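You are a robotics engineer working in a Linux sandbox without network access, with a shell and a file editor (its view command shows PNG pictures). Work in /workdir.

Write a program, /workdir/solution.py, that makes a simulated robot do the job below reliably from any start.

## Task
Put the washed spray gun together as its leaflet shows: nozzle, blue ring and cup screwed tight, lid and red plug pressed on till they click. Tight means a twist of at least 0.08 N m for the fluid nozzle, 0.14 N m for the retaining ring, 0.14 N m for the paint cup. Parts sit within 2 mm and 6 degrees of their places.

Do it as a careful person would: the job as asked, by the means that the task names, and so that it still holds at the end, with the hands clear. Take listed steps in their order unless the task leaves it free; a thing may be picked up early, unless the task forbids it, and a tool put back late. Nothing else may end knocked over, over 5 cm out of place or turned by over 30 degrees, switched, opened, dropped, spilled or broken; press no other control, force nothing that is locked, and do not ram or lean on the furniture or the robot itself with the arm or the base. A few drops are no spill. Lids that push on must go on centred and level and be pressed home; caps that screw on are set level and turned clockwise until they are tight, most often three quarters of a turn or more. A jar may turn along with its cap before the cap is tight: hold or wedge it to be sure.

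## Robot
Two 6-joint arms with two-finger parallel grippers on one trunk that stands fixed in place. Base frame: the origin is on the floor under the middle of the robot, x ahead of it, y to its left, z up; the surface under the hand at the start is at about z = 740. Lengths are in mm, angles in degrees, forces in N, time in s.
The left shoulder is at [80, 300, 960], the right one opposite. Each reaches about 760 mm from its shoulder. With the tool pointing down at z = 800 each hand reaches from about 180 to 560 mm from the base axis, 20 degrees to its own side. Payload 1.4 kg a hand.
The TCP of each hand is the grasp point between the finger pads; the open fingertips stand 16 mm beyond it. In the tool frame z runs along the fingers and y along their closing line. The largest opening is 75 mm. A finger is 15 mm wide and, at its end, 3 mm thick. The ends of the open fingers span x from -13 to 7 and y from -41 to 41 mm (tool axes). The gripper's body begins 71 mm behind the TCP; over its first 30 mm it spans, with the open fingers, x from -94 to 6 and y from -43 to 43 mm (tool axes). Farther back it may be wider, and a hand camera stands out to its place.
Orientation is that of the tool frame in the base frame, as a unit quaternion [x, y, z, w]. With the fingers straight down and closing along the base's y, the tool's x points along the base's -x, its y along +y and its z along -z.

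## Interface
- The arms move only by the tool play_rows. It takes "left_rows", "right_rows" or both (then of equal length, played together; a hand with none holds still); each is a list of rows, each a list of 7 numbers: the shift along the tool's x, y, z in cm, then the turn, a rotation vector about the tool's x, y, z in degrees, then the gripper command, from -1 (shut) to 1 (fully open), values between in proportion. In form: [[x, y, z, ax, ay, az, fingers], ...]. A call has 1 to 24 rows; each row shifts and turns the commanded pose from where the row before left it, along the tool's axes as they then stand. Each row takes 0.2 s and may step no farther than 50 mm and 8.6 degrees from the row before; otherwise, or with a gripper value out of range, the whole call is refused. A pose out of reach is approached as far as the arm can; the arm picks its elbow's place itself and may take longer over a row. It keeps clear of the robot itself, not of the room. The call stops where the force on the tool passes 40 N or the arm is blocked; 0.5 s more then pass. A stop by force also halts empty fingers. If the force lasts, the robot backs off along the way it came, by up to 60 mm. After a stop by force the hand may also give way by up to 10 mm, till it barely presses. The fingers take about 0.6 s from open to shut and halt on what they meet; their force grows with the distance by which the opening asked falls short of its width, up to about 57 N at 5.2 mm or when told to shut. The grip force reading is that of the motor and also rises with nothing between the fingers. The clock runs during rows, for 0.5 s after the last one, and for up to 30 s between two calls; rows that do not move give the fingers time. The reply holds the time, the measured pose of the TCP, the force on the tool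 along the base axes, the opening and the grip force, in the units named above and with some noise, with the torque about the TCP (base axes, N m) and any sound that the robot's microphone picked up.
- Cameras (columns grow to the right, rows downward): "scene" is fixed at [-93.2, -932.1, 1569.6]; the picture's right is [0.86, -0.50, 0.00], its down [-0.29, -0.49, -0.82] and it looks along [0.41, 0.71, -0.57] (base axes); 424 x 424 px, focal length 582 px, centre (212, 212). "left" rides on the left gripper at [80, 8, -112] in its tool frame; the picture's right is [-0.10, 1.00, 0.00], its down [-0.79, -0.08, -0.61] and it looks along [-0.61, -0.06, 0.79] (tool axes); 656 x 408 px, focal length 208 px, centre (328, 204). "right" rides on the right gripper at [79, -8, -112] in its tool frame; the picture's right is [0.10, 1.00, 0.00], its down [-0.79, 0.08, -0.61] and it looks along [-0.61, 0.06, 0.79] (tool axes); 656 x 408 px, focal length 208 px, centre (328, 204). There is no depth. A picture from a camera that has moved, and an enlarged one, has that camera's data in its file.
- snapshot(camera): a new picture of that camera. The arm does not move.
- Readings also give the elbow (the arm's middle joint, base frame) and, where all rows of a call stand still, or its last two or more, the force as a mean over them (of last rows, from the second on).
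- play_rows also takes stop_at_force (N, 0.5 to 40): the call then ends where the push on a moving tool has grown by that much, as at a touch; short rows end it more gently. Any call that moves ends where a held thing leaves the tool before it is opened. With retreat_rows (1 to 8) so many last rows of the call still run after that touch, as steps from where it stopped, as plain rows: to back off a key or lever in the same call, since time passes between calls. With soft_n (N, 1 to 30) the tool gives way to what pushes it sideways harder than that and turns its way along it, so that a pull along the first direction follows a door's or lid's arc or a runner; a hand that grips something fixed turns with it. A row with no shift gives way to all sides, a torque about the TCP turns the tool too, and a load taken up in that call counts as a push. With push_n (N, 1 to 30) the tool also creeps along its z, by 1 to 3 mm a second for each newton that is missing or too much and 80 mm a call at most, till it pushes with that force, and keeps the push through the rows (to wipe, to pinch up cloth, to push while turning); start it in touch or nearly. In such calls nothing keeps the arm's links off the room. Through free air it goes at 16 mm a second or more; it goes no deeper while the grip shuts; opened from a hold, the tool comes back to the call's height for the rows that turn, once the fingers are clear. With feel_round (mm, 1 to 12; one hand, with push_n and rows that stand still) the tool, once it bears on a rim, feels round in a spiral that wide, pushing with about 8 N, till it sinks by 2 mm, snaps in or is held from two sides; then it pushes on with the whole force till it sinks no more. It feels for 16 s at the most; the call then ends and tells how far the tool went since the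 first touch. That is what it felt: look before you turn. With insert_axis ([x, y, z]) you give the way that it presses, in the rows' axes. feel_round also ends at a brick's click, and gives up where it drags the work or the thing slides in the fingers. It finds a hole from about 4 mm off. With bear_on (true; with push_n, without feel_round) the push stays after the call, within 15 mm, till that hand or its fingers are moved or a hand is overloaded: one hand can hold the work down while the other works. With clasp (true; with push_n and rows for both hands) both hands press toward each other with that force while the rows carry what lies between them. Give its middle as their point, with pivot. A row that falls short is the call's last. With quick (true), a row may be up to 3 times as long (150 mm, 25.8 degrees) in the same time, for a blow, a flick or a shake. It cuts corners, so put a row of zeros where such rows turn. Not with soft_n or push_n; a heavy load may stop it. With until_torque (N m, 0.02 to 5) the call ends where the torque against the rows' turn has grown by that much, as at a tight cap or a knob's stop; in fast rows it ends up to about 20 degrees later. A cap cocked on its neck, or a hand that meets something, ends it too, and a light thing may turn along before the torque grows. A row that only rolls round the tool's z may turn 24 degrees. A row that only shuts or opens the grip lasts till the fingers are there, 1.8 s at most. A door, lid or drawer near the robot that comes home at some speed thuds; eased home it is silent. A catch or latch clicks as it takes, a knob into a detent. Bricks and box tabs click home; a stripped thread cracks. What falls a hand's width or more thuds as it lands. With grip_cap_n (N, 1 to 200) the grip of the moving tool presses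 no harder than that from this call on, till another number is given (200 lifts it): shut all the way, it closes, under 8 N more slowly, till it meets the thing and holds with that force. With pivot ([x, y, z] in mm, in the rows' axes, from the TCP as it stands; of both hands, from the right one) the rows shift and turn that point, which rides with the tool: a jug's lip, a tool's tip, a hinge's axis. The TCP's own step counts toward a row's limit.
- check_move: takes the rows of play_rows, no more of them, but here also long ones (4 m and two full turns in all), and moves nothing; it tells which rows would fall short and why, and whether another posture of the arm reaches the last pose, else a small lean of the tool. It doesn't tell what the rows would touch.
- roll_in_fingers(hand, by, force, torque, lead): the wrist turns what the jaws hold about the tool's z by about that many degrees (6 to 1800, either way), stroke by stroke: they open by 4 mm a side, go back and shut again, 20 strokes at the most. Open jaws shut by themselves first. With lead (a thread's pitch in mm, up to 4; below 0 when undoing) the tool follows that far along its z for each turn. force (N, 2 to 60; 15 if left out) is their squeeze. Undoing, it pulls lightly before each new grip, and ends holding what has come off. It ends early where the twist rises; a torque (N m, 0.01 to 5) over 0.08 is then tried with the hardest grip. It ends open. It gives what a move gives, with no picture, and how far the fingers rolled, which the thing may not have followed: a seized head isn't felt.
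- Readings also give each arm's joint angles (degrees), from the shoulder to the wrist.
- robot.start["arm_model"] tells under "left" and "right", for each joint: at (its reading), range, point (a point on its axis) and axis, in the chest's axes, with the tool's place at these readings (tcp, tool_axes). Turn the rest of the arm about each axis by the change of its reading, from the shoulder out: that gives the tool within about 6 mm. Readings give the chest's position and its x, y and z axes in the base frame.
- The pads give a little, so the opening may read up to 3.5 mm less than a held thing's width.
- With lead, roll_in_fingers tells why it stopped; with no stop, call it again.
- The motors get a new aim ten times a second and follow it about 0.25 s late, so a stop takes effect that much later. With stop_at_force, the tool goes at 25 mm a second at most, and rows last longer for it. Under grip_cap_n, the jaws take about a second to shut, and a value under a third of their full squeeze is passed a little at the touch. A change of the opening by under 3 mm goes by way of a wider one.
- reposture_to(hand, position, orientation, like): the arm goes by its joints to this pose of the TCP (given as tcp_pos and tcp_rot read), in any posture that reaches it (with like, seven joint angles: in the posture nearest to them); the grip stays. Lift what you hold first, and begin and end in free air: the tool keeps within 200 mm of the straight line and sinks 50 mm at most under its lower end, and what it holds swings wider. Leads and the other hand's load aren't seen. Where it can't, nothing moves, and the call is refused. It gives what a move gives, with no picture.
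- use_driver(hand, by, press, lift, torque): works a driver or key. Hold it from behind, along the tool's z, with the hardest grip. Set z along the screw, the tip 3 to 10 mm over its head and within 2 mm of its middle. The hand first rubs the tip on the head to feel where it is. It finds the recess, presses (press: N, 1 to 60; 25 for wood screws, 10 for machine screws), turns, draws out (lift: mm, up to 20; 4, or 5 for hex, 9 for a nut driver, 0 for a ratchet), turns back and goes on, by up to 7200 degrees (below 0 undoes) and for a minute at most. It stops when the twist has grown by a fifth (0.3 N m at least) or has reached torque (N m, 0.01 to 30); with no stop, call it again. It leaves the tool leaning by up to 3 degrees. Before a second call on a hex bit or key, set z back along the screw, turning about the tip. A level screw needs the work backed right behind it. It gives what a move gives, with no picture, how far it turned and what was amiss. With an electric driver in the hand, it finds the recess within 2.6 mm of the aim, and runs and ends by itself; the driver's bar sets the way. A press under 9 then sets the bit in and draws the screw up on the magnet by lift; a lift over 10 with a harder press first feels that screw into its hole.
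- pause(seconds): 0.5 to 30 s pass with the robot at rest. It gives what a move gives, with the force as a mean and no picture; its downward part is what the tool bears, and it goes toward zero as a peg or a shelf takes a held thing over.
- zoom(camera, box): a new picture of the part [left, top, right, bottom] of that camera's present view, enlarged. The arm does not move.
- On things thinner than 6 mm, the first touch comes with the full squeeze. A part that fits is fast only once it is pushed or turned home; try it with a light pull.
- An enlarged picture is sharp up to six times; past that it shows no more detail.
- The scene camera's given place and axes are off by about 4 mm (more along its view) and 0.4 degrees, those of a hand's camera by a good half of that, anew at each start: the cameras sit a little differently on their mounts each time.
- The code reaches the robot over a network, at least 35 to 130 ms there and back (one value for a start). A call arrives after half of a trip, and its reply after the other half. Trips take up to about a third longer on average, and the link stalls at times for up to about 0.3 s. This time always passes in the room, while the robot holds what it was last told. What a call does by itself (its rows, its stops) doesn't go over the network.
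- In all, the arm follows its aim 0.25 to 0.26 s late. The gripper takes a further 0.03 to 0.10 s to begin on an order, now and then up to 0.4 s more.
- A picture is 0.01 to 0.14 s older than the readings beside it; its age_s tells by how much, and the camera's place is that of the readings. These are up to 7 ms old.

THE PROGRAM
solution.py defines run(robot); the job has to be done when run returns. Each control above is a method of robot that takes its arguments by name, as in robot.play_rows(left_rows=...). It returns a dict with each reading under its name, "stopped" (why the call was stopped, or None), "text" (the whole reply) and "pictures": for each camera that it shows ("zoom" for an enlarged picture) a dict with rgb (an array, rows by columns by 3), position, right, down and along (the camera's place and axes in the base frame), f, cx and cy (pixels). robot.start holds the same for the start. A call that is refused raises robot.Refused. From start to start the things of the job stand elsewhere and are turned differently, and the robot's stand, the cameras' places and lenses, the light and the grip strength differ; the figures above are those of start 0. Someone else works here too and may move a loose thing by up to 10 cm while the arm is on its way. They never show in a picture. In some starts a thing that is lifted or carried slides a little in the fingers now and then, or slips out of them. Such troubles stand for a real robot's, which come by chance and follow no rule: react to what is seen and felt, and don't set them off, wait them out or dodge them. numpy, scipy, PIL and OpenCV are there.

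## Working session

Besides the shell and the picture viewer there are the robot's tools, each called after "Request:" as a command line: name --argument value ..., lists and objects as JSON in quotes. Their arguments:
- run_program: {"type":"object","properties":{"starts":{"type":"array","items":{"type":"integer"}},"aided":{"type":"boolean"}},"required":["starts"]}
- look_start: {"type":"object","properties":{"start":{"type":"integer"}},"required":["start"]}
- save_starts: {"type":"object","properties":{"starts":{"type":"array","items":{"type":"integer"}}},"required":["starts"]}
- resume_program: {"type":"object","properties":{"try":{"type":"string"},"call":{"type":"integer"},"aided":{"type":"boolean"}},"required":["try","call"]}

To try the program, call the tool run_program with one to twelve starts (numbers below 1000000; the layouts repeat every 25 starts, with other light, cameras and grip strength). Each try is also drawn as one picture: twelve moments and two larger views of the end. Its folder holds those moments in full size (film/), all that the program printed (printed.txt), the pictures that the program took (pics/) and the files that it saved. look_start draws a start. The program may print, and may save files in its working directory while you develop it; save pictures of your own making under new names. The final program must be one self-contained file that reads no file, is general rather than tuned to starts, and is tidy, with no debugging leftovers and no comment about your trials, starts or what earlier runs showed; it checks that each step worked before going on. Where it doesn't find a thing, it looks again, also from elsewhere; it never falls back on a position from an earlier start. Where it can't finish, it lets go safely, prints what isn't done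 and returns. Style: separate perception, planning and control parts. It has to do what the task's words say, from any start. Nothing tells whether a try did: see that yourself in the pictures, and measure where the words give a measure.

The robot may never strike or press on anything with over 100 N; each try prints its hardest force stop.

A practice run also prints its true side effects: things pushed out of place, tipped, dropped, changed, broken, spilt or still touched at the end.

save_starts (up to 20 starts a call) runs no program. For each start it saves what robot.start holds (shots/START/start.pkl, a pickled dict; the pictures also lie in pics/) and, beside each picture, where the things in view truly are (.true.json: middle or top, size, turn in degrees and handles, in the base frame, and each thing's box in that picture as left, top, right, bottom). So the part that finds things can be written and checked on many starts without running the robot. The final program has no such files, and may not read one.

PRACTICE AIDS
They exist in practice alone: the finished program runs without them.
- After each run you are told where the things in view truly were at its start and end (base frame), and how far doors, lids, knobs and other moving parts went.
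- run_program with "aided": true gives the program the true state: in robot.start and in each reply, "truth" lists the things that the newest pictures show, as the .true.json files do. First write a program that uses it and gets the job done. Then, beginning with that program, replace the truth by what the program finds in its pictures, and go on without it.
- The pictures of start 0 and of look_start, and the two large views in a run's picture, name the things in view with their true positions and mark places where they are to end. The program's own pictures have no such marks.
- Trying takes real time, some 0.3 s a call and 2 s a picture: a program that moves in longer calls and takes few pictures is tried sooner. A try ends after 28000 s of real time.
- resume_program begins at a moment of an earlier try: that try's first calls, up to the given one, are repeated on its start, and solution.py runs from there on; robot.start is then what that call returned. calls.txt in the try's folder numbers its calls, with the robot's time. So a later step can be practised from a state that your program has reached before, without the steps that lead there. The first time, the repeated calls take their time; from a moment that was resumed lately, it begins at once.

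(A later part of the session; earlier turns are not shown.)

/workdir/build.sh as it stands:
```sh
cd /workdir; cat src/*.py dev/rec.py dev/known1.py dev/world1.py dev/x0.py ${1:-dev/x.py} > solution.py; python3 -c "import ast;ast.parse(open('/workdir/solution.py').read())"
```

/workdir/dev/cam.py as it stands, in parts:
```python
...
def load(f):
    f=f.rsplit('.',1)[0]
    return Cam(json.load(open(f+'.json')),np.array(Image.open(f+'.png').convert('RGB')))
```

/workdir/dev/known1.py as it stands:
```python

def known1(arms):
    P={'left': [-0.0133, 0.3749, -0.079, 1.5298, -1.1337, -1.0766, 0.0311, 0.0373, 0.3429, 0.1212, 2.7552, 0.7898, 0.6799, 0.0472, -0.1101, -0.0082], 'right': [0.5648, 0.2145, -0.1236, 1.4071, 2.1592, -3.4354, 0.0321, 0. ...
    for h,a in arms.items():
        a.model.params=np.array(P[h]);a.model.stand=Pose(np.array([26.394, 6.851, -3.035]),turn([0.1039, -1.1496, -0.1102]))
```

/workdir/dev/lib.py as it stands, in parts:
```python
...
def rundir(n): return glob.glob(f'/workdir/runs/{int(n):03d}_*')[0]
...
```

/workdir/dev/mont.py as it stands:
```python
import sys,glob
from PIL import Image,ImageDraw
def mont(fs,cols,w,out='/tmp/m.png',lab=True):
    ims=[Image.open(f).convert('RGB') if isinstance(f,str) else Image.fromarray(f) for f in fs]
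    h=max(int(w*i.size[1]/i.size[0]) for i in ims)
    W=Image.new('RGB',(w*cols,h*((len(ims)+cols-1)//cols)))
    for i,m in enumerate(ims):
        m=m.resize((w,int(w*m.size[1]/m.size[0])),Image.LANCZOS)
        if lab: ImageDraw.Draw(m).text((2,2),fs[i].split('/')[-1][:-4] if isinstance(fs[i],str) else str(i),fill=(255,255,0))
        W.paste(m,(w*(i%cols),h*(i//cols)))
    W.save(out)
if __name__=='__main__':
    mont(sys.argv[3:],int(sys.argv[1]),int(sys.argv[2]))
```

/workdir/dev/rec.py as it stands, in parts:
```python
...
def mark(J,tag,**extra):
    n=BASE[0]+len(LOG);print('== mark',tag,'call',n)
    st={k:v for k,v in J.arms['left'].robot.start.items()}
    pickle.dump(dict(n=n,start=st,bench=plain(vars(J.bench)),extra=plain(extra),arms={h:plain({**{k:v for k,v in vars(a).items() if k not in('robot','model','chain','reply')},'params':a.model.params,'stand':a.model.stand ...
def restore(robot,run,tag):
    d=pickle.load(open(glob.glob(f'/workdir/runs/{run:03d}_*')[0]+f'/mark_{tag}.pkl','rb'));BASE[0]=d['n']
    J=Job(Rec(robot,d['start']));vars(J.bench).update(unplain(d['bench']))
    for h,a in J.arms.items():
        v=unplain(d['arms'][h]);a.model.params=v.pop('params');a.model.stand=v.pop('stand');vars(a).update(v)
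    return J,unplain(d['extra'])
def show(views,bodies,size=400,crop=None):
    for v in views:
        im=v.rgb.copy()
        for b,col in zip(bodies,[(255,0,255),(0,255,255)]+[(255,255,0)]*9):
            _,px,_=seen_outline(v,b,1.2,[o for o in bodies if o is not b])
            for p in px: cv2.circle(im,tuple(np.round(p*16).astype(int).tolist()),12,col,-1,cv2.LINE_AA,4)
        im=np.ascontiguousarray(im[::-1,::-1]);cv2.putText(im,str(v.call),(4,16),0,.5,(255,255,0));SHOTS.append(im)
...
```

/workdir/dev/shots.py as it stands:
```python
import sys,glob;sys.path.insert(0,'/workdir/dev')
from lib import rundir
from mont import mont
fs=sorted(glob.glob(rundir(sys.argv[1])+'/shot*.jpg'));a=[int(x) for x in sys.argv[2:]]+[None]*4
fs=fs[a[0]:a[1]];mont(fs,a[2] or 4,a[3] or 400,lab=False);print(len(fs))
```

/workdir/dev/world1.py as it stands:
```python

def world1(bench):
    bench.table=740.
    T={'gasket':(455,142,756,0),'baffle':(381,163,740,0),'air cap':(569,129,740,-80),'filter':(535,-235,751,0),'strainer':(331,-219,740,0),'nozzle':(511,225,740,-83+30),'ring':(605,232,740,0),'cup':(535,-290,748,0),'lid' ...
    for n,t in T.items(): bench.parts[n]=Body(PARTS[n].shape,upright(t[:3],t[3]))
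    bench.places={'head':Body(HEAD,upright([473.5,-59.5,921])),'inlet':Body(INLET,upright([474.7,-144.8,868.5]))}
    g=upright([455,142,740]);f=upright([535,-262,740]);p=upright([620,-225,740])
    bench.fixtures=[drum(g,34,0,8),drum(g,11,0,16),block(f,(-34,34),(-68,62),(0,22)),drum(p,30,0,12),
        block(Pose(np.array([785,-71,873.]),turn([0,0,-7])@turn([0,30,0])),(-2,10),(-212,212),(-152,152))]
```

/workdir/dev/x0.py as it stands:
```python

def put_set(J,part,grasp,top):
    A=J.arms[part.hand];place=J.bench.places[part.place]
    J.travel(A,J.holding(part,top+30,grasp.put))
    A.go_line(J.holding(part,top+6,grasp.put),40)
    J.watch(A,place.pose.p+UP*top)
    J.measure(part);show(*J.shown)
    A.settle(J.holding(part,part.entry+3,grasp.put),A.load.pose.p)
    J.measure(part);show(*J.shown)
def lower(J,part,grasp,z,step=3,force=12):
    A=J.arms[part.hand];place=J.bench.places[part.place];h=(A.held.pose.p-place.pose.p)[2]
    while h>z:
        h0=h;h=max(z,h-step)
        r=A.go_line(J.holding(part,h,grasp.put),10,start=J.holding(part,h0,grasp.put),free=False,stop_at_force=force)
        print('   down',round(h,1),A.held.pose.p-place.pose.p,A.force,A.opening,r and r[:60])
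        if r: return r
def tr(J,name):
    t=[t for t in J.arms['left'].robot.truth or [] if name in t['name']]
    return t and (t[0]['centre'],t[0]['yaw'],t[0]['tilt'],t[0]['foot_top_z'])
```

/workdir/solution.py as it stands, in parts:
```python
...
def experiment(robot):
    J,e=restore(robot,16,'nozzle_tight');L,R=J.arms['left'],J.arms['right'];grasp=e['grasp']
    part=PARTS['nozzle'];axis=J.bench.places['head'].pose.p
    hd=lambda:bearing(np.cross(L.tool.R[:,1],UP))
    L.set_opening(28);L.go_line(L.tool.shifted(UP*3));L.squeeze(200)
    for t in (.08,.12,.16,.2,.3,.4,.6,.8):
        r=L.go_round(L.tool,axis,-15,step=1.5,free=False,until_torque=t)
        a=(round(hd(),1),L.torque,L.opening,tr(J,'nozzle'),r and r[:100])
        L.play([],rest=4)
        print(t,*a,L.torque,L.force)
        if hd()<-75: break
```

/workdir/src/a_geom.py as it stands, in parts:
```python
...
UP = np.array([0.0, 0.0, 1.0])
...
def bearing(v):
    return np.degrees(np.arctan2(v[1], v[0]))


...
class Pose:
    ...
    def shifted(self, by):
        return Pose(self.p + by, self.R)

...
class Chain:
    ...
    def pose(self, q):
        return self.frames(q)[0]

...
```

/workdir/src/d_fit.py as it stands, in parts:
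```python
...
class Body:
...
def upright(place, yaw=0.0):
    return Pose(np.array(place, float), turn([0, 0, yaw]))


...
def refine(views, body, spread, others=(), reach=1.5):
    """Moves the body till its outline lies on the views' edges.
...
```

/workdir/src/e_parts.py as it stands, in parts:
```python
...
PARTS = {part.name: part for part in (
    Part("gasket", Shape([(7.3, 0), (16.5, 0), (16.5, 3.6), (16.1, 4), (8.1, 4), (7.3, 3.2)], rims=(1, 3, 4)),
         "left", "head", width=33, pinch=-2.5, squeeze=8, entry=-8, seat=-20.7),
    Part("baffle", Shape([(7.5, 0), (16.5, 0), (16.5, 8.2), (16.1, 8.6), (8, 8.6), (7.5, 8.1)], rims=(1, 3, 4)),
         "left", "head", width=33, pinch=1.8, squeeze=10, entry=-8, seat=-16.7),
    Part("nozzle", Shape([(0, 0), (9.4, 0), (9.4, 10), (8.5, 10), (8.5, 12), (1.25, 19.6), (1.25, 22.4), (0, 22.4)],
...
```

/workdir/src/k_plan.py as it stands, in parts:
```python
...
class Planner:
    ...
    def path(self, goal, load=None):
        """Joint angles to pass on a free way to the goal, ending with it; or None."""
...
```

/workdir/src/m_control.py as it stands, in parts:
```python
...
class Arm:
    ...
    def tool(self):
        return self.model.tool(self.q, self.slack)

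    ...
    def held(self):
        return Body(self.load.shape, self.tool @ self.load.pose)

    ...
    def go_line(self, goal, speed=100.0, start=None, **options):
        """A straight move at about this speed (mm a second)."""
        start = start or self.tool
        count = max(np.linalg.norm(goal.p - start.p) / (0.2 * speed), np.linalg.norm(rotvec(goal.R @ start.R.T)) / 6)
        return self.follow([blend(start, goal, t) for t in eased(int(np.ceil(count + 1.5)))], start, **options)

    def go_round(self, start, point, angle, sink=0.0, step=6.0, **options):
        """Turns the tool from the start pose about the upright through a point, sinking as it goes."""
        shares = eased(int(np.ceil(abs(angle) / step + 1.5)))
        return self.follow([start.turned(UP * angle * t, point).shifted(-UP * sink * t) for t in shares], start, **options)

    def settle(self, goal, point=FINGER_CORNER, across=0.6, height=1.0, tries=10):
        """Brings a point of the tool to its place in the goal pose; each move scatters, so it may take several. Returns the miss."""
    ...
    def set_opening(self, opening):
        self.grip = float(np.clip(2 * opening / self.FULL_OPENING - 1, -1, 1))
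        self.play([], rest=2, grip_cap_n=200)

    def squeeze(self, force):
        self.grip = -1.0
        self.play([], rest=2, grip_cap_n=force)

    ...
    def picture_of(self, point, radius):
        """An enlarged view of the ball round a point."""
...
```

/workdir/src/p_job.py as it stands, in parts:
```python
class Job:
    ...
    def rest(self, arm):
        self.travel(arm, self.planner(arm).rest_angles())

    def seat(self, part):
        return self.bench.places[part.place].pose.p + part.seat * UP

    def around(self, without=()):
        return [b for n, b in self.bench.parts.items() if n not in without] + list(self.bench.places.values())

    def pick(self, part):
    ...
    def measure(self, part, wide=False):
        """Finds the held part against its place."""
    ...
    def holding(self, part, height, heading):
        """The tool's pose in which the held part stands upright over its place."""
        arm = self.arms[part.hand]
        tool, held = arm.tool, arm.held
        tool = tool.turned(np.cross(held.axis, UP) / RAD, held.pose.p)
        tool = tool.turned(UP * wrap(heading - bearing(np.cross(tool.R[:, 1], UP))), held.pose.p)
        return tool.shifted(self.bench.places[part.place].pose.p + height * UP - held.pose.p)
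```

```bash
cd /workdir; cat >> dev/x0.py <<'E'
def heading(A): return bearing(np.cross(A.tool.R[:,1],UP))
def release(J,part,z=None,yaw=0,look=True):
    A=J.arms[part.hand];A.set_opening(part.width+10);A.load=None
    A.go_line(A.tool.shifted(UP*(part.shape.top-part.pinch+15)),40)
    J.bench.parts[part.name]=b=Body(part.shape,upright(J.seat(part),yaw));J.bench.fitted.append(part.name)
    if look:
        v=A.picture_of(b.middle,part.shape.reach+20);f=refine([v],b,[1,1,2,0,0,10],[x for x in J.around([part.name])],reach=2.5)
        print('released',f.body.pose.p-b.pose.p,bearing(f.body.pose.R[:,0]),f.support,tr(J,part.name.split()[-1]));show([v],[f.body,J.bench.places[part.place]])
def screw(J,part,grasp,z,a,b,torque,n=30,pitch=1.):
    A=J.arms[part.hand];axis=J.bench.places[part.place].pose.p;hd=grasp.put
    for k in range(n):
        start=J.holding(part,z-(1.5 if k<2 else 0),hd)
        r=A.go_round(start,axis,b-hd,pitch*(hd-b)/360,free=False,until_torque=torque)
        print(k,'turn',A.held.pose.p-axis,round(heading(A),1),A.force,A.torque[2],A.opening,tr(J,part.name),r and r[30:100])
        if r: return
        z-=pitch*(hd-b)/360
        A.set_opening(part.width+9);start=J.holding(part,z,b);hd=a
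        A.go_round(start,axis,hd-b,step=8)
        A.settle(J.holding(part,z,hd),A.load.pose.p,across=1,height=1.2)
        A.squeeze(part.squeeze)
E
cat > dev/x.py <<'E'
def experiment(robot):
    J,e=restore(robot,16,'nozzle_tight');L,R=J.arms['left'],J.arms['right'];grasp=e['grasp']
    part=PARTS['nozzle'];axis=J.bench.places['head'].pose.p
    print(L.go_round(L.tool,axis,-25,step=3,free=False,until_torque=.3),tr(J,'nozzle'))
    release(J,part,yaw=heading(L))
    part=PARTS['air cap'];grasp=J.pick(part);show(VIEWS[-2:],[])
    put_set(J,part,grasp,14.3);mark(J,'cap',grasp=grasp)
    lower(J,part,grasp,part.seat-2,step=3,force=10)
    release(J,part,yaw=90);mark(J,'cap_done')
    part=PARTS['ring'];grasp=J.pick(part);show(VIEWS[-2:],[])
    put_set(J,part,grasp,27);mark(J,'ring',grasp=grasp)
    lower(J,part,grasp,part.seat,step=3,force=10)
    J.measure(part);show(*J.shown);print(tr(J,'ring'),tr(J,'cap'))
    mark(J,'ring_on',grasp=grasp)
E
sh build.sh
```

```text
(no output)
```

Request:
resume_program --try "016_start1" --call 198 --aided true

```text
start 1: the program ran to its end; ended at 431 s after 71 calls; force stops 0; side effects: gun ring is still touched; picture: runs/018_start1/film.png
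truly, at the start (base frame, mm): head gasket middle [455.0, 142.0, 758.0], turned -90.0 degrees; air baffle middle [381.0, 163.0, 744.0], turned -104.0 degrees; air cap middle [569.0, 129.0, 757.0], turned -80.0 degrees; stick filter middle [535.0, -235.0, 765.0], turned -90.0 degrees; paint strainer middle [331.0, -219.0, 750.0], turned -86.0 degrees; fluid nozzle middle [511.0, 225.0, 751.0], turned -83.0 degrees; retaining ring middle [605.0, 232.0, 752.0], turned -81.0 degrees; paint cup middle [535.0, -290.0, 790.0], turned -90.0 degrees; cup lid middle [360.0, -335.0, 751.0], turned -95.0 degrees; vent plug middle [620.0, -225.0, 755.0], turned -90.0 degrees; holly diamond middle [500.0, 300.0, 746.0], turned -7.0 degrees; walnut diamond middle [495.0, 370.0, 746.0], turned 5.0 degrees; walnut diamond middle [610.0, 300.0, 746.0], turned 3.0 degrees; holly diamond middle [605.0, 370.0, 746.0], turned -4.0 degrees; padauk square middle [705.0, 295.0, 746.0], turned -95.0 degrees; candle stand top middle [590.0, 545.0, 753.0], turned -90.0 degrees
truly, at the end (base frame, mm): head gasket middle [475.0, -60.0, 902.0], turned -101.0 degrees; air baffle middle [475.0, -60.0, 908.0], turned -67.0 degrees; air cap middle [475.0, -60.0, 930.0], turned -98.0 degrees; paint strainer middle [331.0, -219.0, 750.0], turned -86.0 degrees; fluid nozzle middle [475.0, -60.0, 925.0], turned -131.0 degrees; retaining ring middle [475.0, -60.0, 912.0], turned -115.0 degrees; paint cup middle [535.0, -290.0, 790.0], turned -90.0 degrees; cup lid middle [360.0, -335.0, 751.0], turned -95.0 degrees; vent plug middle [620.0, -225.0, 755.0], turned -90.0 degrees; spray gun leaflet middle [785.0, -71.0, 873.0], turned -96.0 degrees; holly diamond middle [500.0, 300.0, 746.0], turned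 -7.0 degrees; walnut diamond middle [610.0, 300.0, 746.0], turned 3.0 degrees
0.32  0.2 ] tilt [ 0.29 -1.1 ] 0.48 611
  place left [-1.05  0.66  1.34] 0.68 328
  place right [-0.18 -1.25  1.07] 0.58 417
  part [0.49 0.17 7.18] moved [0.27 0.57 0.28] tilt [-0.38  1.34] 0.49 602
== mark cap call 232
   down 4.2 [ 1.84 -1.1   8.06] [ 0.7 -0.6  1.4] 27.8 None
   down 1.2 [ 1.59 -1.05  4.7 ] [-2.5  1.5 -0.3] 27.8 stopped in row 3 (left hand): the force on the tool changed 
released [-0.8   1.14  0.65] 82.45245275316145 0.541346549987793 ([475.0, -59.0, 930.0], -97.0, 1, [913.0, 948.0])
== mark cap_done call 237
ring Grasp(take=np.float64(-7.112076922854142), lean=30, put=np.float64(-41.00394072815993), span=(np.float64(-91.00394072815993), np.float64(8.996059271840068))) seen [604.23 232.86 741.96] -2.8459778261513977e-17 0.75 390
None [-0.05  0.1  -0.74]
 low [604.56 233.78 740.82] 0.82 392
 settle [0.17 0.65 0.65]
 opening 41.9 17.2 [ 1.3 -0.5  0. ]
 lift None None 41.9
  place left [0.74 0.04 0.23] 0.53 444
  place right [ 0.78 -1.01  0.52] 0.44 591
  part [ 1.24  1.33 31.15] moved [ 0.9  -0.99 -0.57] tilt [-0.31  0.38] 0.64 504
  place left [ 0.16 -1.22 -1.14] 0.63 339
  place right [ 1.09 -0.86  0.28] 0.7 325
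  part [ 0.41  0.54 -0.01] moved [0.62 0.99 1.51] tilt [-0.26  0.22] 0.65 471
== mark ring call 258
   down -3.0 [ 1.22 -0.36 -1.82] [-4.4  4.1 -1.3] 41.9 None
   down -6.0 [-0.13  0.8  -7.58] [ 4.9 -3.7  1.8] 41.9 None
   down -9.0 [-0.12  0.8  -9.88] [ 3.6 -3.1  0.6] 41.9 None
   down -12.0 [ -0.28   1.19 -13.47] [-0.8  0.9 -1.2] 41.9 None
   down -15.0 [  0.5    0.46 -15.4 ] [ 6.  -4.8  1.2] 41.9 None
   down -18.0 [  0.68   0.37 -19.5 ] [ 0.7 -0.7  0.3] 41.9 None
   down -21.0 [  0.55   0.55 -20.1 ] [-2.2  2.1  3.1] 41.9 None
   down -24.0 [  0.48   0.58 -20.62] [ 2.8 -2.3  7.8] 41.9 None
   down -26 [  0.34   0.56 -21.22] [ 1.6 -1.6  9.4] 41.9 None
  place left [-1.19  1.05 -1.29] 0.59 170
Traceback (most recent call last):
  File "solution.py", line 1381, in run
    try: experiment(robot)
         ~~~~~~~~~~^^^^^^^
  File "solution.py", line 1449, in experiment
    J.measure(part);show(*J.shown);print(tr(J,'ring'),tr(J,'cap'))
    ~~~~~~~~~^^^^^^
  File "solution.py", line 1306, in measure
    fit = refine([view], seen, [1, 1, 1, 0, 0, 0], fixed + [held], reach=1.0)
  File "solution.py", line 655, in refine
    spread = np.array(spread, float) * [1, 1, 1, 1, 1, bool(body.shape.period)] + 1e-4
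                                                            ^^^^^^^^^^
AttributeError: 'NoneType' object has no attribute 'shape'
```

```bash
cd /workdir; head -22 runs/018*/printed.txt | cut -c1-200; python3 dev/shots.py 18
```

```text
stopped in row 8 (left hand): the torque grew by the amount asked; the commanded pose is now the measured one ([475.0, -60.0, 925.0], -131.0, 0, [913.0, 936.0])
released [-1.25  1.04  1.46] -41.50019660902283 0.7388547658920288 ([475.0, -60.0, 925.0], -131.0, 0, [913.0, 936.0])
air cap Grasp(take=np.float64(-28.56992096315299), lean=30, put=np.float64(-37.763937373168346), span=(np.float64(-81.00394072815993), np.float64(-1.0039407281599324))) seen [566.9  130.33 739.4 ] -79
None [-0.07  0.32 -0.85]
 low [567.63 129.25 739.29] 0.64 437
 settle [ 0.28 -0.6   0.03]
 opening 27.8 10.1 [-4.1  1.2  1.2]
 lift None None 27.8
  place left [-0.61  1.1   2.09] 0.63 424
  place right [-0.24 -1.07  1.01] 0.52 488
  part [ 0.67  0.58 21.71] moved [ 0.77 -0.32  0.2 ] tilt [ 0.29 -1.1 ] 0.48 611
  place left [-1.05  0.66  1.34] 0.68 328
  place right [-0.18 -1.25  1.07] 0.58 417
  part [0.49 0.17 7.18] moved [0.27 0.57 0.28] tilt [-0.38  1.34] 0.49 602
== mark cap call 232
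   down 4.2 [ 1.84 -1.1   8.06] [ 0.7 -0.6  1.4] 27.8 None
   down 1.2 [ 1.59 -1.05  4.7 ] [-2.5  1.5 -0.3] 27.8 stopped in row 3 (left hand): the force on the tool changed 
released [-0.8   1.14  0.65] 82.45245275316145 0.541346549987793 ([475.0, -59.0, 930.0], -97.0, 1, [913.0, 948.0])
== mark cap_done call 237
ring Grasp(take=np.float64(-7.112076922854142), lean=30, put=np.float64(-41.00394072815993), span=(np.float64(-91.00394072815993), np.float64(8.996059271840068))) seen [604.23 232.86 741.96] -2.845977
None [-0.05  0.1  -0.74]
 low [604.56 233.78 740.82] 0.82 392
14
```

View /tmp/m.png

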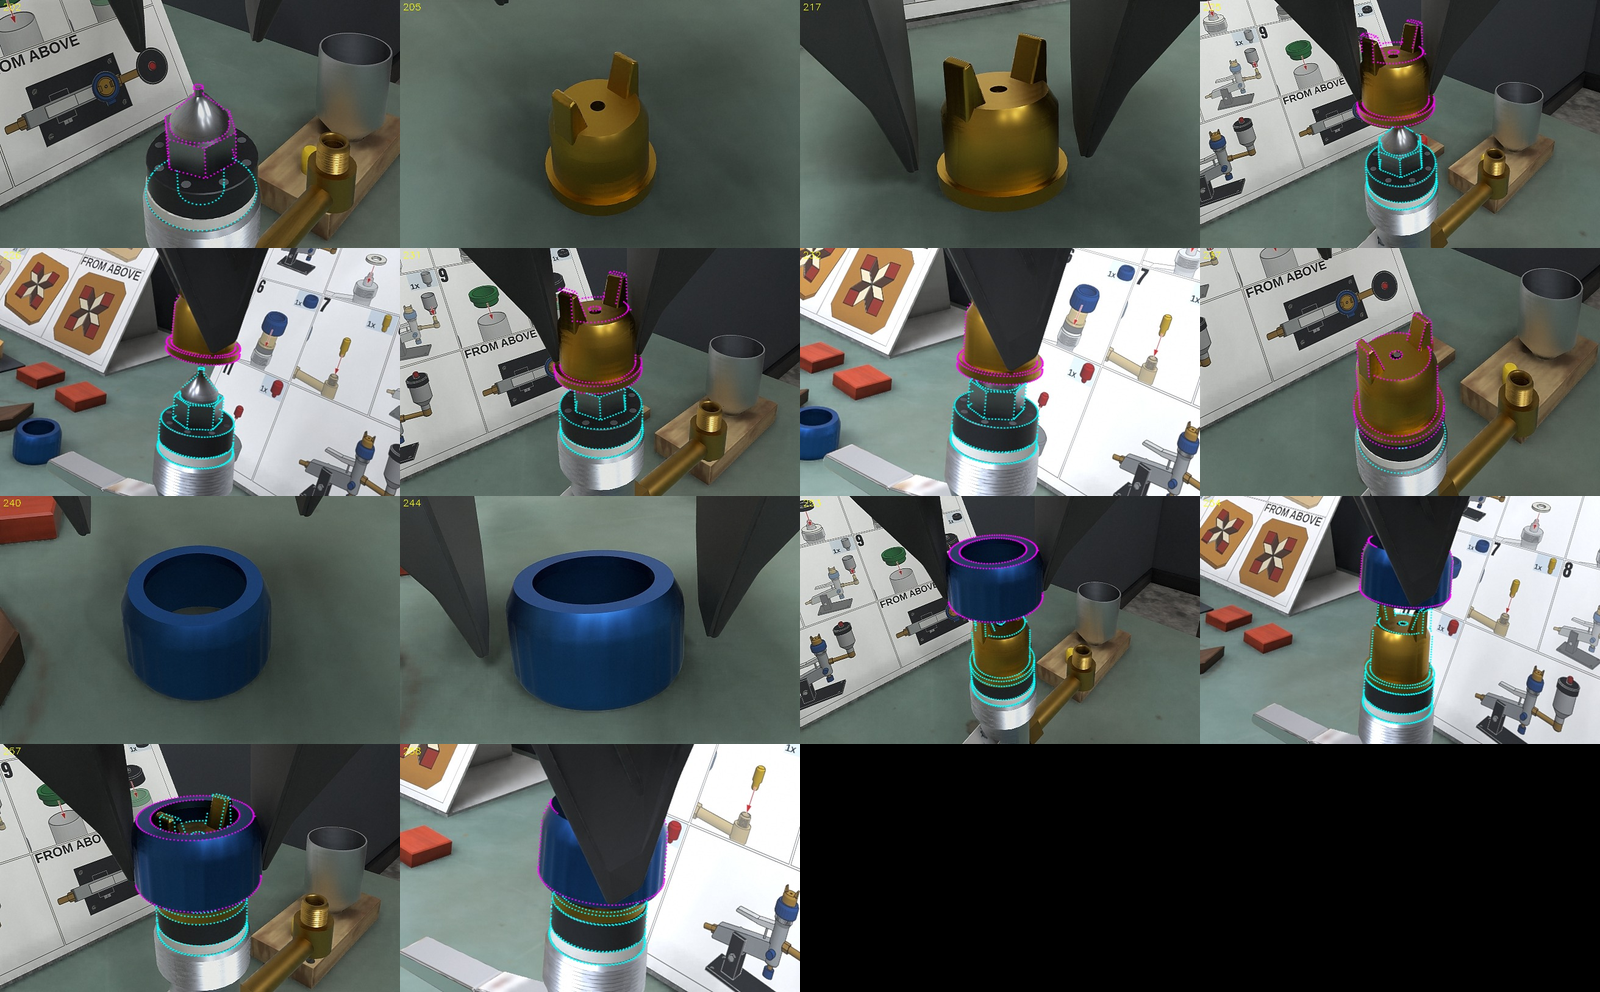

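```bash
cd /workdir; cat > dev/x.py <<'E'
def experiment(robot):
    J,e=restore(robot,18,'ring');L,R=J.arms['left'],J.arms['right'];grasp=e['grasp']
    part=PARTS['ring']
    A=L;r=A.go_line(J.holding(part,-24,grasp.put),12,free=False,stop_at_force=10);print(r,A.held.pose.p,A.force)
    J.rest(R);L.squeeze(30)
    screw(J,part,grasp,-21,0,-85,.45,pitch=1.5);print(tr(J,'cap'))
    release(J,part);mark(J,'ring_done');J.rest(L)
    part=PARTS['filter'];grasp=J.pick(part);show(VIEWS[-2:],[])
    put_set(J,part,grasp,0);mark(J,'filter',grasp=grasp)
    lower(J,part,grasp,part.seat-2,step=3,force=10)
    release(J,part);mark(J,'filter_done')
E
sh build.sh
```

```text
(no output)
```

Request:
resume_program --try "018_start1" --call 258 --aided true

```text
start 1: the program ran to its end; ended at 658 s after 125 calls; force stops 0; side effects: none; picture: runs/019_start1/film.png
truly, at the start (base frame, mm): head gasket middle [455.0, 142.0, 758.0], turned -90.0 degrees; air baffle middle [381.0, 163.0, 744.0], turned -104.0 degrees; air cap middle [569.0, 129.0, 757.0], turned -80.0 degrees; stick filter middle [535.0, -235.0, 765.0], turned -90.0 degrees; paint strainer middle [331.0, -219.0, 750.0], turned -86.0 degrees; fluid nozzle middle [511.0, 225.0, 751.0], turned -83.0 degrees; retaining ring middle [605.0, 232.0, 752.0], turned -81.0 degrees; paint cup middle [535.0, -290.0, 790.0], turned -90.0 degrees; cup lid middle [360.0, -335.0, 751.0], turned -95.0 degrees; vent plug middle [620.0, -225.0, 755.0], turned -90.0 degrees; holly diamond middle [500.0, 300.0, 746.0], turned -7.0 degrees; walnut diamond middle [495.0, 370.0, 746.0], turned 5.0 degrees; walnut diamond middle [610.0, 300.0, 746.0], turned 3.0 degrees; holly diamond middle [605.0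, 370.0, 746.0], turned -4.0 degrees; padauk square middle [705.0, 295.0, 746.0], turned -95.0 degrees; candle stand top middle [590.0, 545.0, 753.0], turned -90.0 degrees
truly, at the end (base frame, mm): head gasket middle [475.0, -60.0, 902.0], turned -109.0 degrees; air baffle middle [475.0, -60.0, 908.0], turned -79.0 degrees; air cap middle [476.0, -60.0, 930.0], turned -162.0 degrees; stick filter middle [475.0, -145.0, 871.0], turned -57.0 degrees; paint strainer middle [331.0, -219.0, 750.0], turned -86.0 degrees; fluid nozzle middle [475.0, -60.0, 925.0], turned -131.0 degrees; retaining ring middle [475.0, -60.0, 908.0], turned 118.0 degrees; paint cup middle [535.0, -290.0, 790.0], turned -90.0 degrees; cup lid middle [360.0, -335.0, 751.0], turned -95.0 degrees; vent plug middle [620.0, -225.0, 755.0], turned -90.0 degrees; spray gun leaflet middle [785.0, -71.0, 873.0], turned -96.0 degrees
.0, -60.0, 910.0], -34.0, 0, [898.0, 922.0]) None
8 turn [  1.13  -0.64 -24.58] -84.6 [-3.   1.9 -0.2] 0.07 42.9 ([475.0, -60.0, 910.0], -119.0, 0, [898.0, 922.0]) None
9 turn [  1.24   0.83 -27.55] -85.1 [-9.6  5.8 -0.2] 0.1 42.9 ([475.0, -60.0, 910.0], 156.0, 0, [898.0, 922.0]) None
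10 turn [  0.95  -0.59 -24.27] -84.5 [-6.5  4.2 -0.9] 0.06 42.6 ([475.0, -60.0, 909.0], 72.0, 0, [897.0, 921.0]) None
11 turn [  0.91   1.71 -29.15] -84.5 [ 1.8 -2.3 -0.3] 0.09 42.2 ([475.0, -60.0, 909.0], -12.0, 0, [897.0, 921.0]) None
12 turn [  0.88   2.3  -28.62] -84.8 [-4.3  2.8  0.7] 0.1 41.9 ([475.0, -60.0, 909.0], -98.0, 0, [897.0, 921.0]) None
13 turn [  1.31   0.35 -26.26] -84.7 [-8.6  4.7  0. ] 0.07 42.2 ([475.0, -60.0, 908.0], 176.0, 0, [896.0, 920.0]) None
14 turn [  1.48  -3.32 -26.43] -82.9 [-7.5  3.3  0.2] 0.41 42.2 ([475.0, -60.0, 908.0], 116.0, 0, [896.0, 920.0]) None
15 turn [ -2.82   2.42 -26.17] -25.2 [-5.6  4.9 -1.8] -0.23 42.6 ([475.0, -60.0, 908.0], 118.0, 0, [896.0, 920.0]) the torque grew by the amount asked; the commanded pose is now the mea
([476.0, -60.0, 930.0], -162.0, 0, [913.0, 948.0])
released [-0.1   0.67  0.97] 6.5899726920176944e-18 0.6417280435562134 ([475.0, -60.0, 908.0], 118.0, 0, [896.0, 920.0])
== mark ring_done call 351
filter Grasp(take=np.float64(-2.2079219217815647), lean=35, put=np.float64(30.518183243496324), span=(np.float64(-29.481816756503676), np.float64(90.51818324349632))) seen [ 535.96 -235.58  750.55] 5.029750984633417e-20 0.81 239
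None [-0.58 -0.24 -0.47]
 low [ 536.19 -235.18  751.6 ] 0.81 239
 settle [0.53 0.27 0.33]
 opening 10.9 19.2 [0.5 0.1 0.4]
 lift None None 10.9
  place right [ 0.02 -0.13 -0.29] 0.8 262
  place left [ 0.15  0.75 -0.38] 0.76 263
  part [-2.25 -1.73  3.62] moved [-1.17 -0.39 -0.02] tilt [-0.27 -0.16] 0.89 224
  place right [-0.14  0.34 -0.35] 0.8 262
  place left [0.16 0.81 0.07] 0.74 263
  part [-0.67 -1.09  2.5 ] moved [-0.59 -0.58  0.07] tilt [-0.45 -0.18] 0.87 224
== mark filter call 374
   down -0.5 [ 0.6  -0.43  0.13] [-3.8 -1.6 -0.1] 10.9 None
   down -3.5 [ 0.44 -0.47 -2.16] [-0.2 -0.1  1.7] 10.9 None
   down -6.5 [ 0.74 -0.09 -5.94] [-1.7 -1.1  1.6] 10.9 None
   down -9.5 [ 0.39 -0.13 -8.94] [0.4 0.3 1.3] 10.9 None
   down -12.5 [  1.04   0.1  -10.75] [-1.1 -0.3  2.5] 10.9 None
   down -12.7 [  1.11   0.06 -10.55] [0.  0.1 3.2] 10.9 None
released [-0.19  0.21  0.49] 5.784110063342716e-19 0.7632229924201965 ([475.0, -145.0, 871.0], -57.0, 0, [857.0, 885.0])
== mark filter_done call 383
```

```bash
cd /workdir; head -16 runs/019*/printed.txt | cut -c1-170; python3 dev/shots.py 19
```

```text
stopped in row 8 (left hand): the force on the tool changed by as much as was asked; the commanded pose now lies on the row's line, as far along as the tool got [474.44 -
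0 turn [ -0.51  -3.91 -11.18] -84.4 [ 0.9 -0.8 15.4] 0.1 41.6 ([475.0, -62.0, 924.0], -158.0, 0, [911.0, 936.0]) None
1 turn [  0.09   0.69 -24.  ] -84.6 [-7.8  5.  -2.5] 0.03 42.9 ([474.0, -60.0, 921.0], 117.0, 3, [908.0, 935.0]) None
2 turn [  0.99   1.17 -23.72] -84.8 [-7.5  3.3  0.4] 0.06 42.9 ([475.0, -60.0, 912.0], 31.0, 0, [900.0, 924.0]) None
3 turn [  0.97  -0.09 -21.58] -84.7 [ 5.3 -3.1  4. ] 0.01 42.9 ([475.0, -60.0, 911.0], -54.0, 0, [899.0, 923.0]) None
4 turn [  1.45  -0.66 -23.17] -84.6 [-6.9  3.6 -0.1] 0.07 42.9 ([475.0, -60.0, 911.0], -139.0, 0, [899.0, 923.0]) None
5 turn [  1.38   0.42 -25.52] -85.1 [ 4.  -5.3  1. ] 0.04 42.2 ([475.0, -60.0, 911.0], 137.0, 0, [899.0, 923.0]) None
6 turn [  1.09   0.2  -27.19] -84.5 [-8.8  4.1 -2.1] 0.1 41.9 ([475.0, -60.0, 910.0], 51.0, 0, [898.0, 922.0]) None
7 turn [  1.1   -0.02 -25.46] -84.7 [ 6.4 -5.3  3.8] 0.05 42.2 ([475.0, -60.0, 910.0], -34.0, 0, [898.0, 922.0]) None
8 turn [  1.13  -0.64 -24.58] -84.6 [-3.   1.9 -0.2] 0.07 42.9 ([475.0, -60.0, 910.0], -119.0, 0, [898.0, 922.0]) None
9 turn [  1.24   0.83 -27.55] -85.1 [-9.6  5.8 -0.2] 0.1 42.9 ([475.0, -60.0, 910.0], 156.0, 0, [898.0, 922.0]) None
10 turn [  0.95  -0.59 -24.27] -84.5 [-6.5  4.2 -0.9] 0.06 42.6 ([475.0, -60.0, 909.0], 72.0, 0, [897.0, 921.0]) None
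11 turn [  0.91   1.71 -29.15] -84.5 [ 1.8 -2.3 -0.3] 0.09 42.2 ([475.0, -60.0, 909.0], -12.0, 0, [897.0, 921.0]) None
12 turn [  0.88   2.3  -28.62] -84.8 [-4.3  2.8  0.7] 0.1 41.9 ([475.0, -60.0, 909.0], -98.0, 0, [897.0, 921.0]) None
13 turn [  1.31   0.35 -26.26] -84.7 [-8.6  4.7  0. ] 0.07 42.2 ([475.0, -60.0, 908.0], 176.0, 0, [896.0, 920.0]) None
14 turn [  1.48  -3.32 -26.43] -82.9 [-7.5  3.3  0.2] 0.41 42.2 ([475.0, -60.0, 908.0], 116.0, 0, [896.0, 920.0]) None
8
```

View /tmp/m.png

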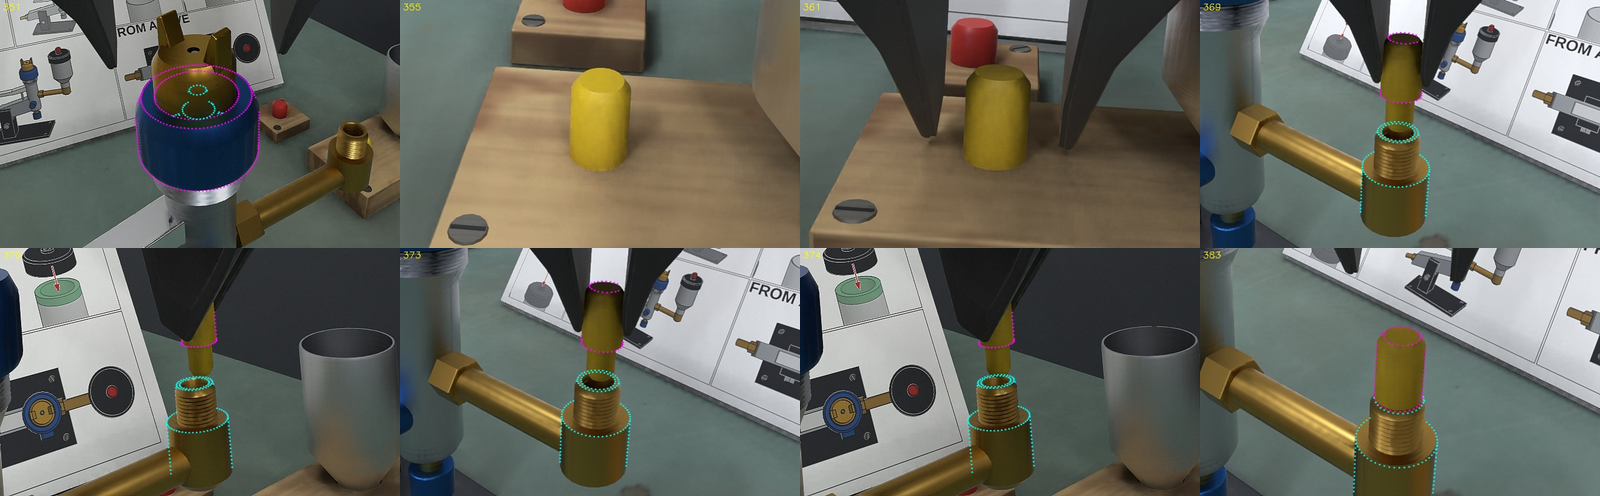

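```bash
cd /workdir; cat > dev/track.py <<'E'
import sys;sys.path.insert(0,'/workdir/dev')
from lib import *
D=pickle.load(open(rundir(sys.argv[1])+'/log.pkl','rb'));last=None
for i,(n,k,r) in enumerate(D['log']):
    s=[(t['centre'],t['yaw'],t['tilt']) for w in sys.argv[2:] for t in r.get('truth') or [] if w in t['name']]
    if s!=last and s: print(i+1,*['%s %d t%d |'%(np.array(c,int),y,t) for c,y,t in s])
    last=s
E
python3 dev/track.py 19 cap ring | head -30
cat > dev/x.py <<'E'
def experiment(robot):
    J,e=restore(robot,19,'filter_done');L,R=J.arms['left'],J.arms['right']
    part=PARTS['cup'];grasp=J.pick(part);show(VIEWS[-2:],[])
    put_set(J,part,grasp,17.3);mark(J,'cup',grasp=grasp)
    lower(J,part,grasp,part.seat-2,step=3,force=10)
    J.measure(part);show(*J.shown);print(tr(J,'paint cup'))
    mark(J,'cup_on',grasp=grasp)
E
sh build.sh
```

```text
1 [475 -60 930] -97 t0 | [476 -60 924] -115 t1 |
3 [475 -60 930] -97 t0 | [476 -61 924] -115 t1 |
4 [475 -61 930] -139 t1 | [475 -62 924] -158 t0 |
5 [475 -61 930] -139 t0 | [475 -60 922] -158 t9 |
8 [475 -61 931] -139 t1 | [475 -62 925] -158 t4 |
9 [474 -60 930] -163 t1 | [474 -60 921] 117 t3 |
10 [476 -60 930] -162 t0 | [475 -60 912] 116 t0 |
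13 [476 -60 930] -162 t0 | [475 -60 912] 31 t0 |
14 [476 -60 930] -162 t1 | [475 -60 912] 31 t0 |
18 [476 -60 930] -162 t0 | [475 -60 912] 31 t0 |
19 [476 -60 930] -162 t0 | [475 -60 911] -54 t0 |
20 [476 -60 930] -162 t1 | [475 -60 911] -54 t0 |
28 [476 -60 930] -162 t0 | [475 -60 911] -54 t0 |
29 [476 -60 930] -162 t0 | [475 -60 911] -139 t0 |
37 [476 -60 930] -162 t0 | [475 -60 911] 137 t0 |
40 [476 -60 930] -162 t0 | [475 -60 911] 136 t0 |
41 [476 -60 930] -162 t0 | [475 -60 910] 51 t0 |
48 [476 -60 930] -162 t0 | [475 -60 910] -34 t0 |
53 [476 -60 930] -162 t0 | [475 -60 910] -119 t0 |
54 [476 -60 930] -162 t1 | [475 -60 910] -119 t0 |
57 [476 -60 930] -162 t0 | [475 -60 910] -119 t0 |
58 [476 -60 930] -162 t0 | [475 -60 910] 156 t0 |
64 [476 -60 930] -162 t0 | [475 -60 909] 72 t0 |
68 [476 -60 930] -162 t0 | [475 -60 909] -12 t0 |
73 [476 -60 930] -162 t0 | [475 -60 909] -98 t0 |
78 [476 -60 930] -162 t0 | [475 -60 908] 176 t0 |
85 [476 -60 930] -162 t0 | [475 -60 908] 116 t0 |
90 [476 -60 930] -162 t0 | [475 -60 908] 118 t0 |
```

Request:
resume_program --try "019_start1" --call 383 --aided true

```text
start 1: the program ran to its end; ended at 696 s after 34 calls; force stops 0; side effects: gun cup is still touched; picture: runs/020_start1/film.png
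truly, at the start (base frame, mm): head gasket middle [455.0, 142.0, 758.0], turned -90.0 degrees; air baffle middle [381.0, 163.0, 744.0], turned -104.0 degrees; air cap middle [569.0, 129.0, 757.0], turned -80.0 degrees; stick filter middle [535.0, -235.0, 765.0], turned -90.0 degrees; paint strainer middle [331.0, -219.0, 750.0], turned -86.0 degrees; fluid nozzle middle [511.0, 225.0, 751.0], turned -83.0 degrees; retaining ring middle [605.0, 232.0, 752.0], turned -81.0 degrees; paint cup middle [535.0, -290.0, 790.0], turned -90.0 degrees; cup lid middle [360.0, -335.0, 751.0], turned -95.0 degrees; vent plug middle [620.0, -225.0, 755.0], turned -90.0 degrees; holly diamond middle [500.0, 300.0, 746.0], turned -7.0 degrees; walnut diamond middle [495.0, 370.0, 746.0], turned 5.0 degrees; walnut diamond middle [610.0, 300.0, 746.0], turned 3.0 degrees; holly diamond middle [605.0, 370.0, 746.0], turned -4.0 degrees; padauk square middle [705.0, 295.0, 746.0], turned -95.0 degrees; candle stand top middle [590.0, 545.0, 753.0], turned -90.0 degrees
truly, at the end (base frame, mm): head gasket middle [475.0, -60.0, 902.0], turned -109.0 degrees; air baffle middle [475.0, -60.0, 908.0], turned -79.0 degrees; air cap middle [476.0, -60.0, 930.0], turned -162.0 degrees; paint strainer middle [331.0, -219.0, 750.0], turned -86.0 degrees; retaining ring middle [475.0, -60.0, 908.0], turned 118.0 degrees; paint cup middle [475.0, -145.0, 902.0], turned -71.0 degrees; cup lid middle [360.0, -335.0, 751.0], turned -95.0 degrees; vent plug middle [620.0, -225.0, 755.0], turned -90.0 degrees; spray gun leaflet middle [785.0, -71.0, 873.0], turned -96.0 degrees; holly diamond middle [500.0, 300.0, 746.0], turned -7.0 degrees
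cup Grasp(take=np.float64(1.2060487792199577), lean=30, put=np.float64(20.518183243496324), span=(np.float64(-49.481816756503676), np.float64(90.51818324349632))) seen [ 535.01 -289.69  747.71] -1.3880516030649977e-16 0.73 487
None [ 0.04 -0.32  0.14]
 low [ 534.71 -290.9   747.79] 0.6 551
 settle [-0.6  -0.17 -0.57]
 opening 49.6 16.5 [0.1 0.7 0.2]
 lift None None 49.6
  place right [ 0.42 -0.68 -0.38] 0.69 182
  place left [-0.89 -1.23  0.45] 0.7 225
  part [-1.3   0.37 23.71] moved [-0.29  1.34  0.46] tilt [ 0.51 -0.34] 0.71 684
  place right [ 0.79  0.06 -0.08] 0.73 95
  place left [-1.06 -0.98  0.44] 0.73 122
  part [-0.37 -0.81  2.44] moved [-0.62 -0.56 -0.2 ] tilt [0.03 0.09] 0.69 710
== mark cup call 409
   down -0.6 [-0.   -0.47 -0.78] [ 0.  -0.5  1.7] 49.6 None
   down -3.6 [-0.03 -0.55 -3.18] [0.2 0.4 1.1] 49.6 None
   down -6.6 [ 0.11  0.03 -8.08] [ 0.7 -0.6 -0.6] 49.6 None
   down -9.6 [ 0.27 -0.26 -8.87] [1.4 0.4 7.8] 49.6 None
   down -12.6 [ 0.62 -0.24 -9.58] [ 0.2  0.1 10.6] 49.6 None
   down -14.2 [  0.64  -0.04 -10.  ] [-7.2 -2.2  8. ] 49.6 None
  place right [ 0.77 -0.3   0.66] 0.77 69
  place left [-1.13 -0.7   0.4 ] 0.78 79
  part [ -1.06  -0.43 -10.42] moved [-1.7  -0.39 -0.41] tilt [0.46 0.3 ] 0.63 703
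([475.0, -145.0, 902.0], -71.0, 0, [860.0, 945.0])
== mark cup_on call 417
```

```bash
cd /workdir; python3 dev/shots.py 20 0 8 3 530
```

```text
8
```

View /tmp/m.png

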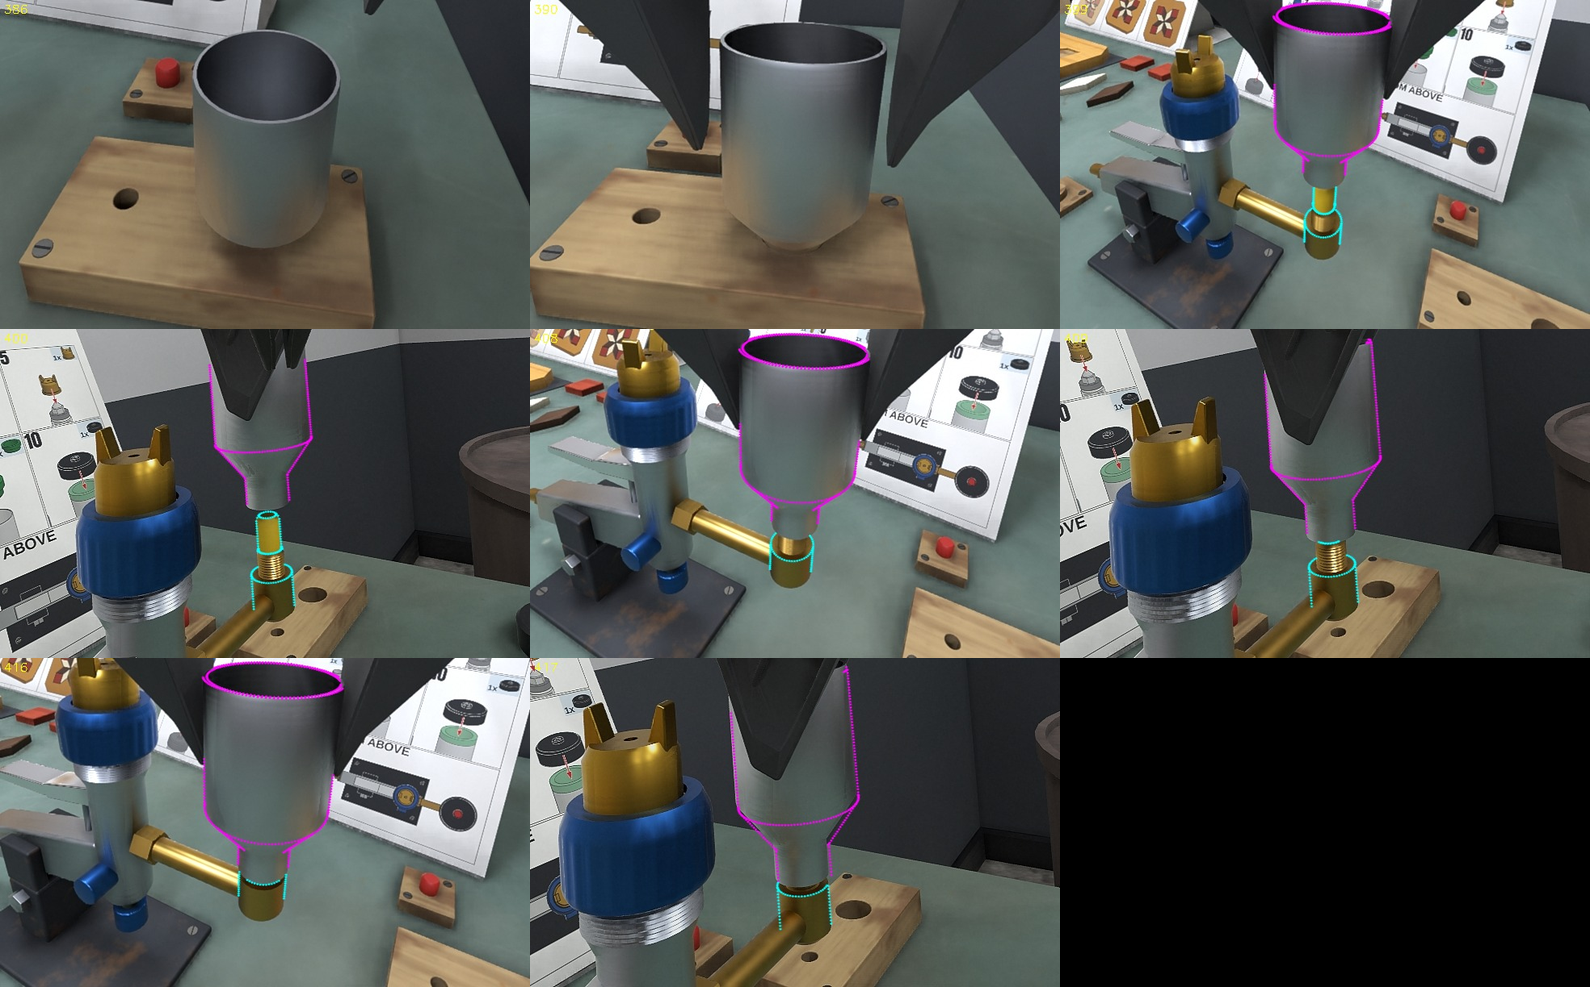

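```bash
cd /workdir; cat > dev/x.py <<'E'
def experiment(robot):
    J,e=restore(robot,20,'cup_on');L,R=J.arms['left'],J.arms['right'];grasp=e['grasp']
    part=PARTS['cup'];J.rest(L);part.name='paint cup'
    screw(J,part,grasp,-9.5,75,-35,.42,pitch=1.25);part.name='cup'
    release(J,part);mark(J,'cup_done');print(tr(J,'paint cup'))
    part=PARTS['strainer'];grasp=J.pick(part);show(VIEWS[-2:],[])
    put_set(J,part,grasp,73);mark(J,'strainer',grasp=grasp)
    lower(J,part,grasp,part.seat-2,step=3,force=10)
    release(J,part);mark(J,'strainer_done')
    part=PARTS['lid'];grasp=J.pick(part);show(VIEWS[-2:],[])
    put_set(J,part,grasp,82);mark(J,'lid',grasp=grasp)
    lower(J,part,grasp,part.seat-2,step=3,force=10)
    J.measure(part);show(*J.shown);print(tr(J,'lid'))
    mark(J,'lid_on',grasp=grasp)
E
sh build.sh
```

```text
(no output)
```

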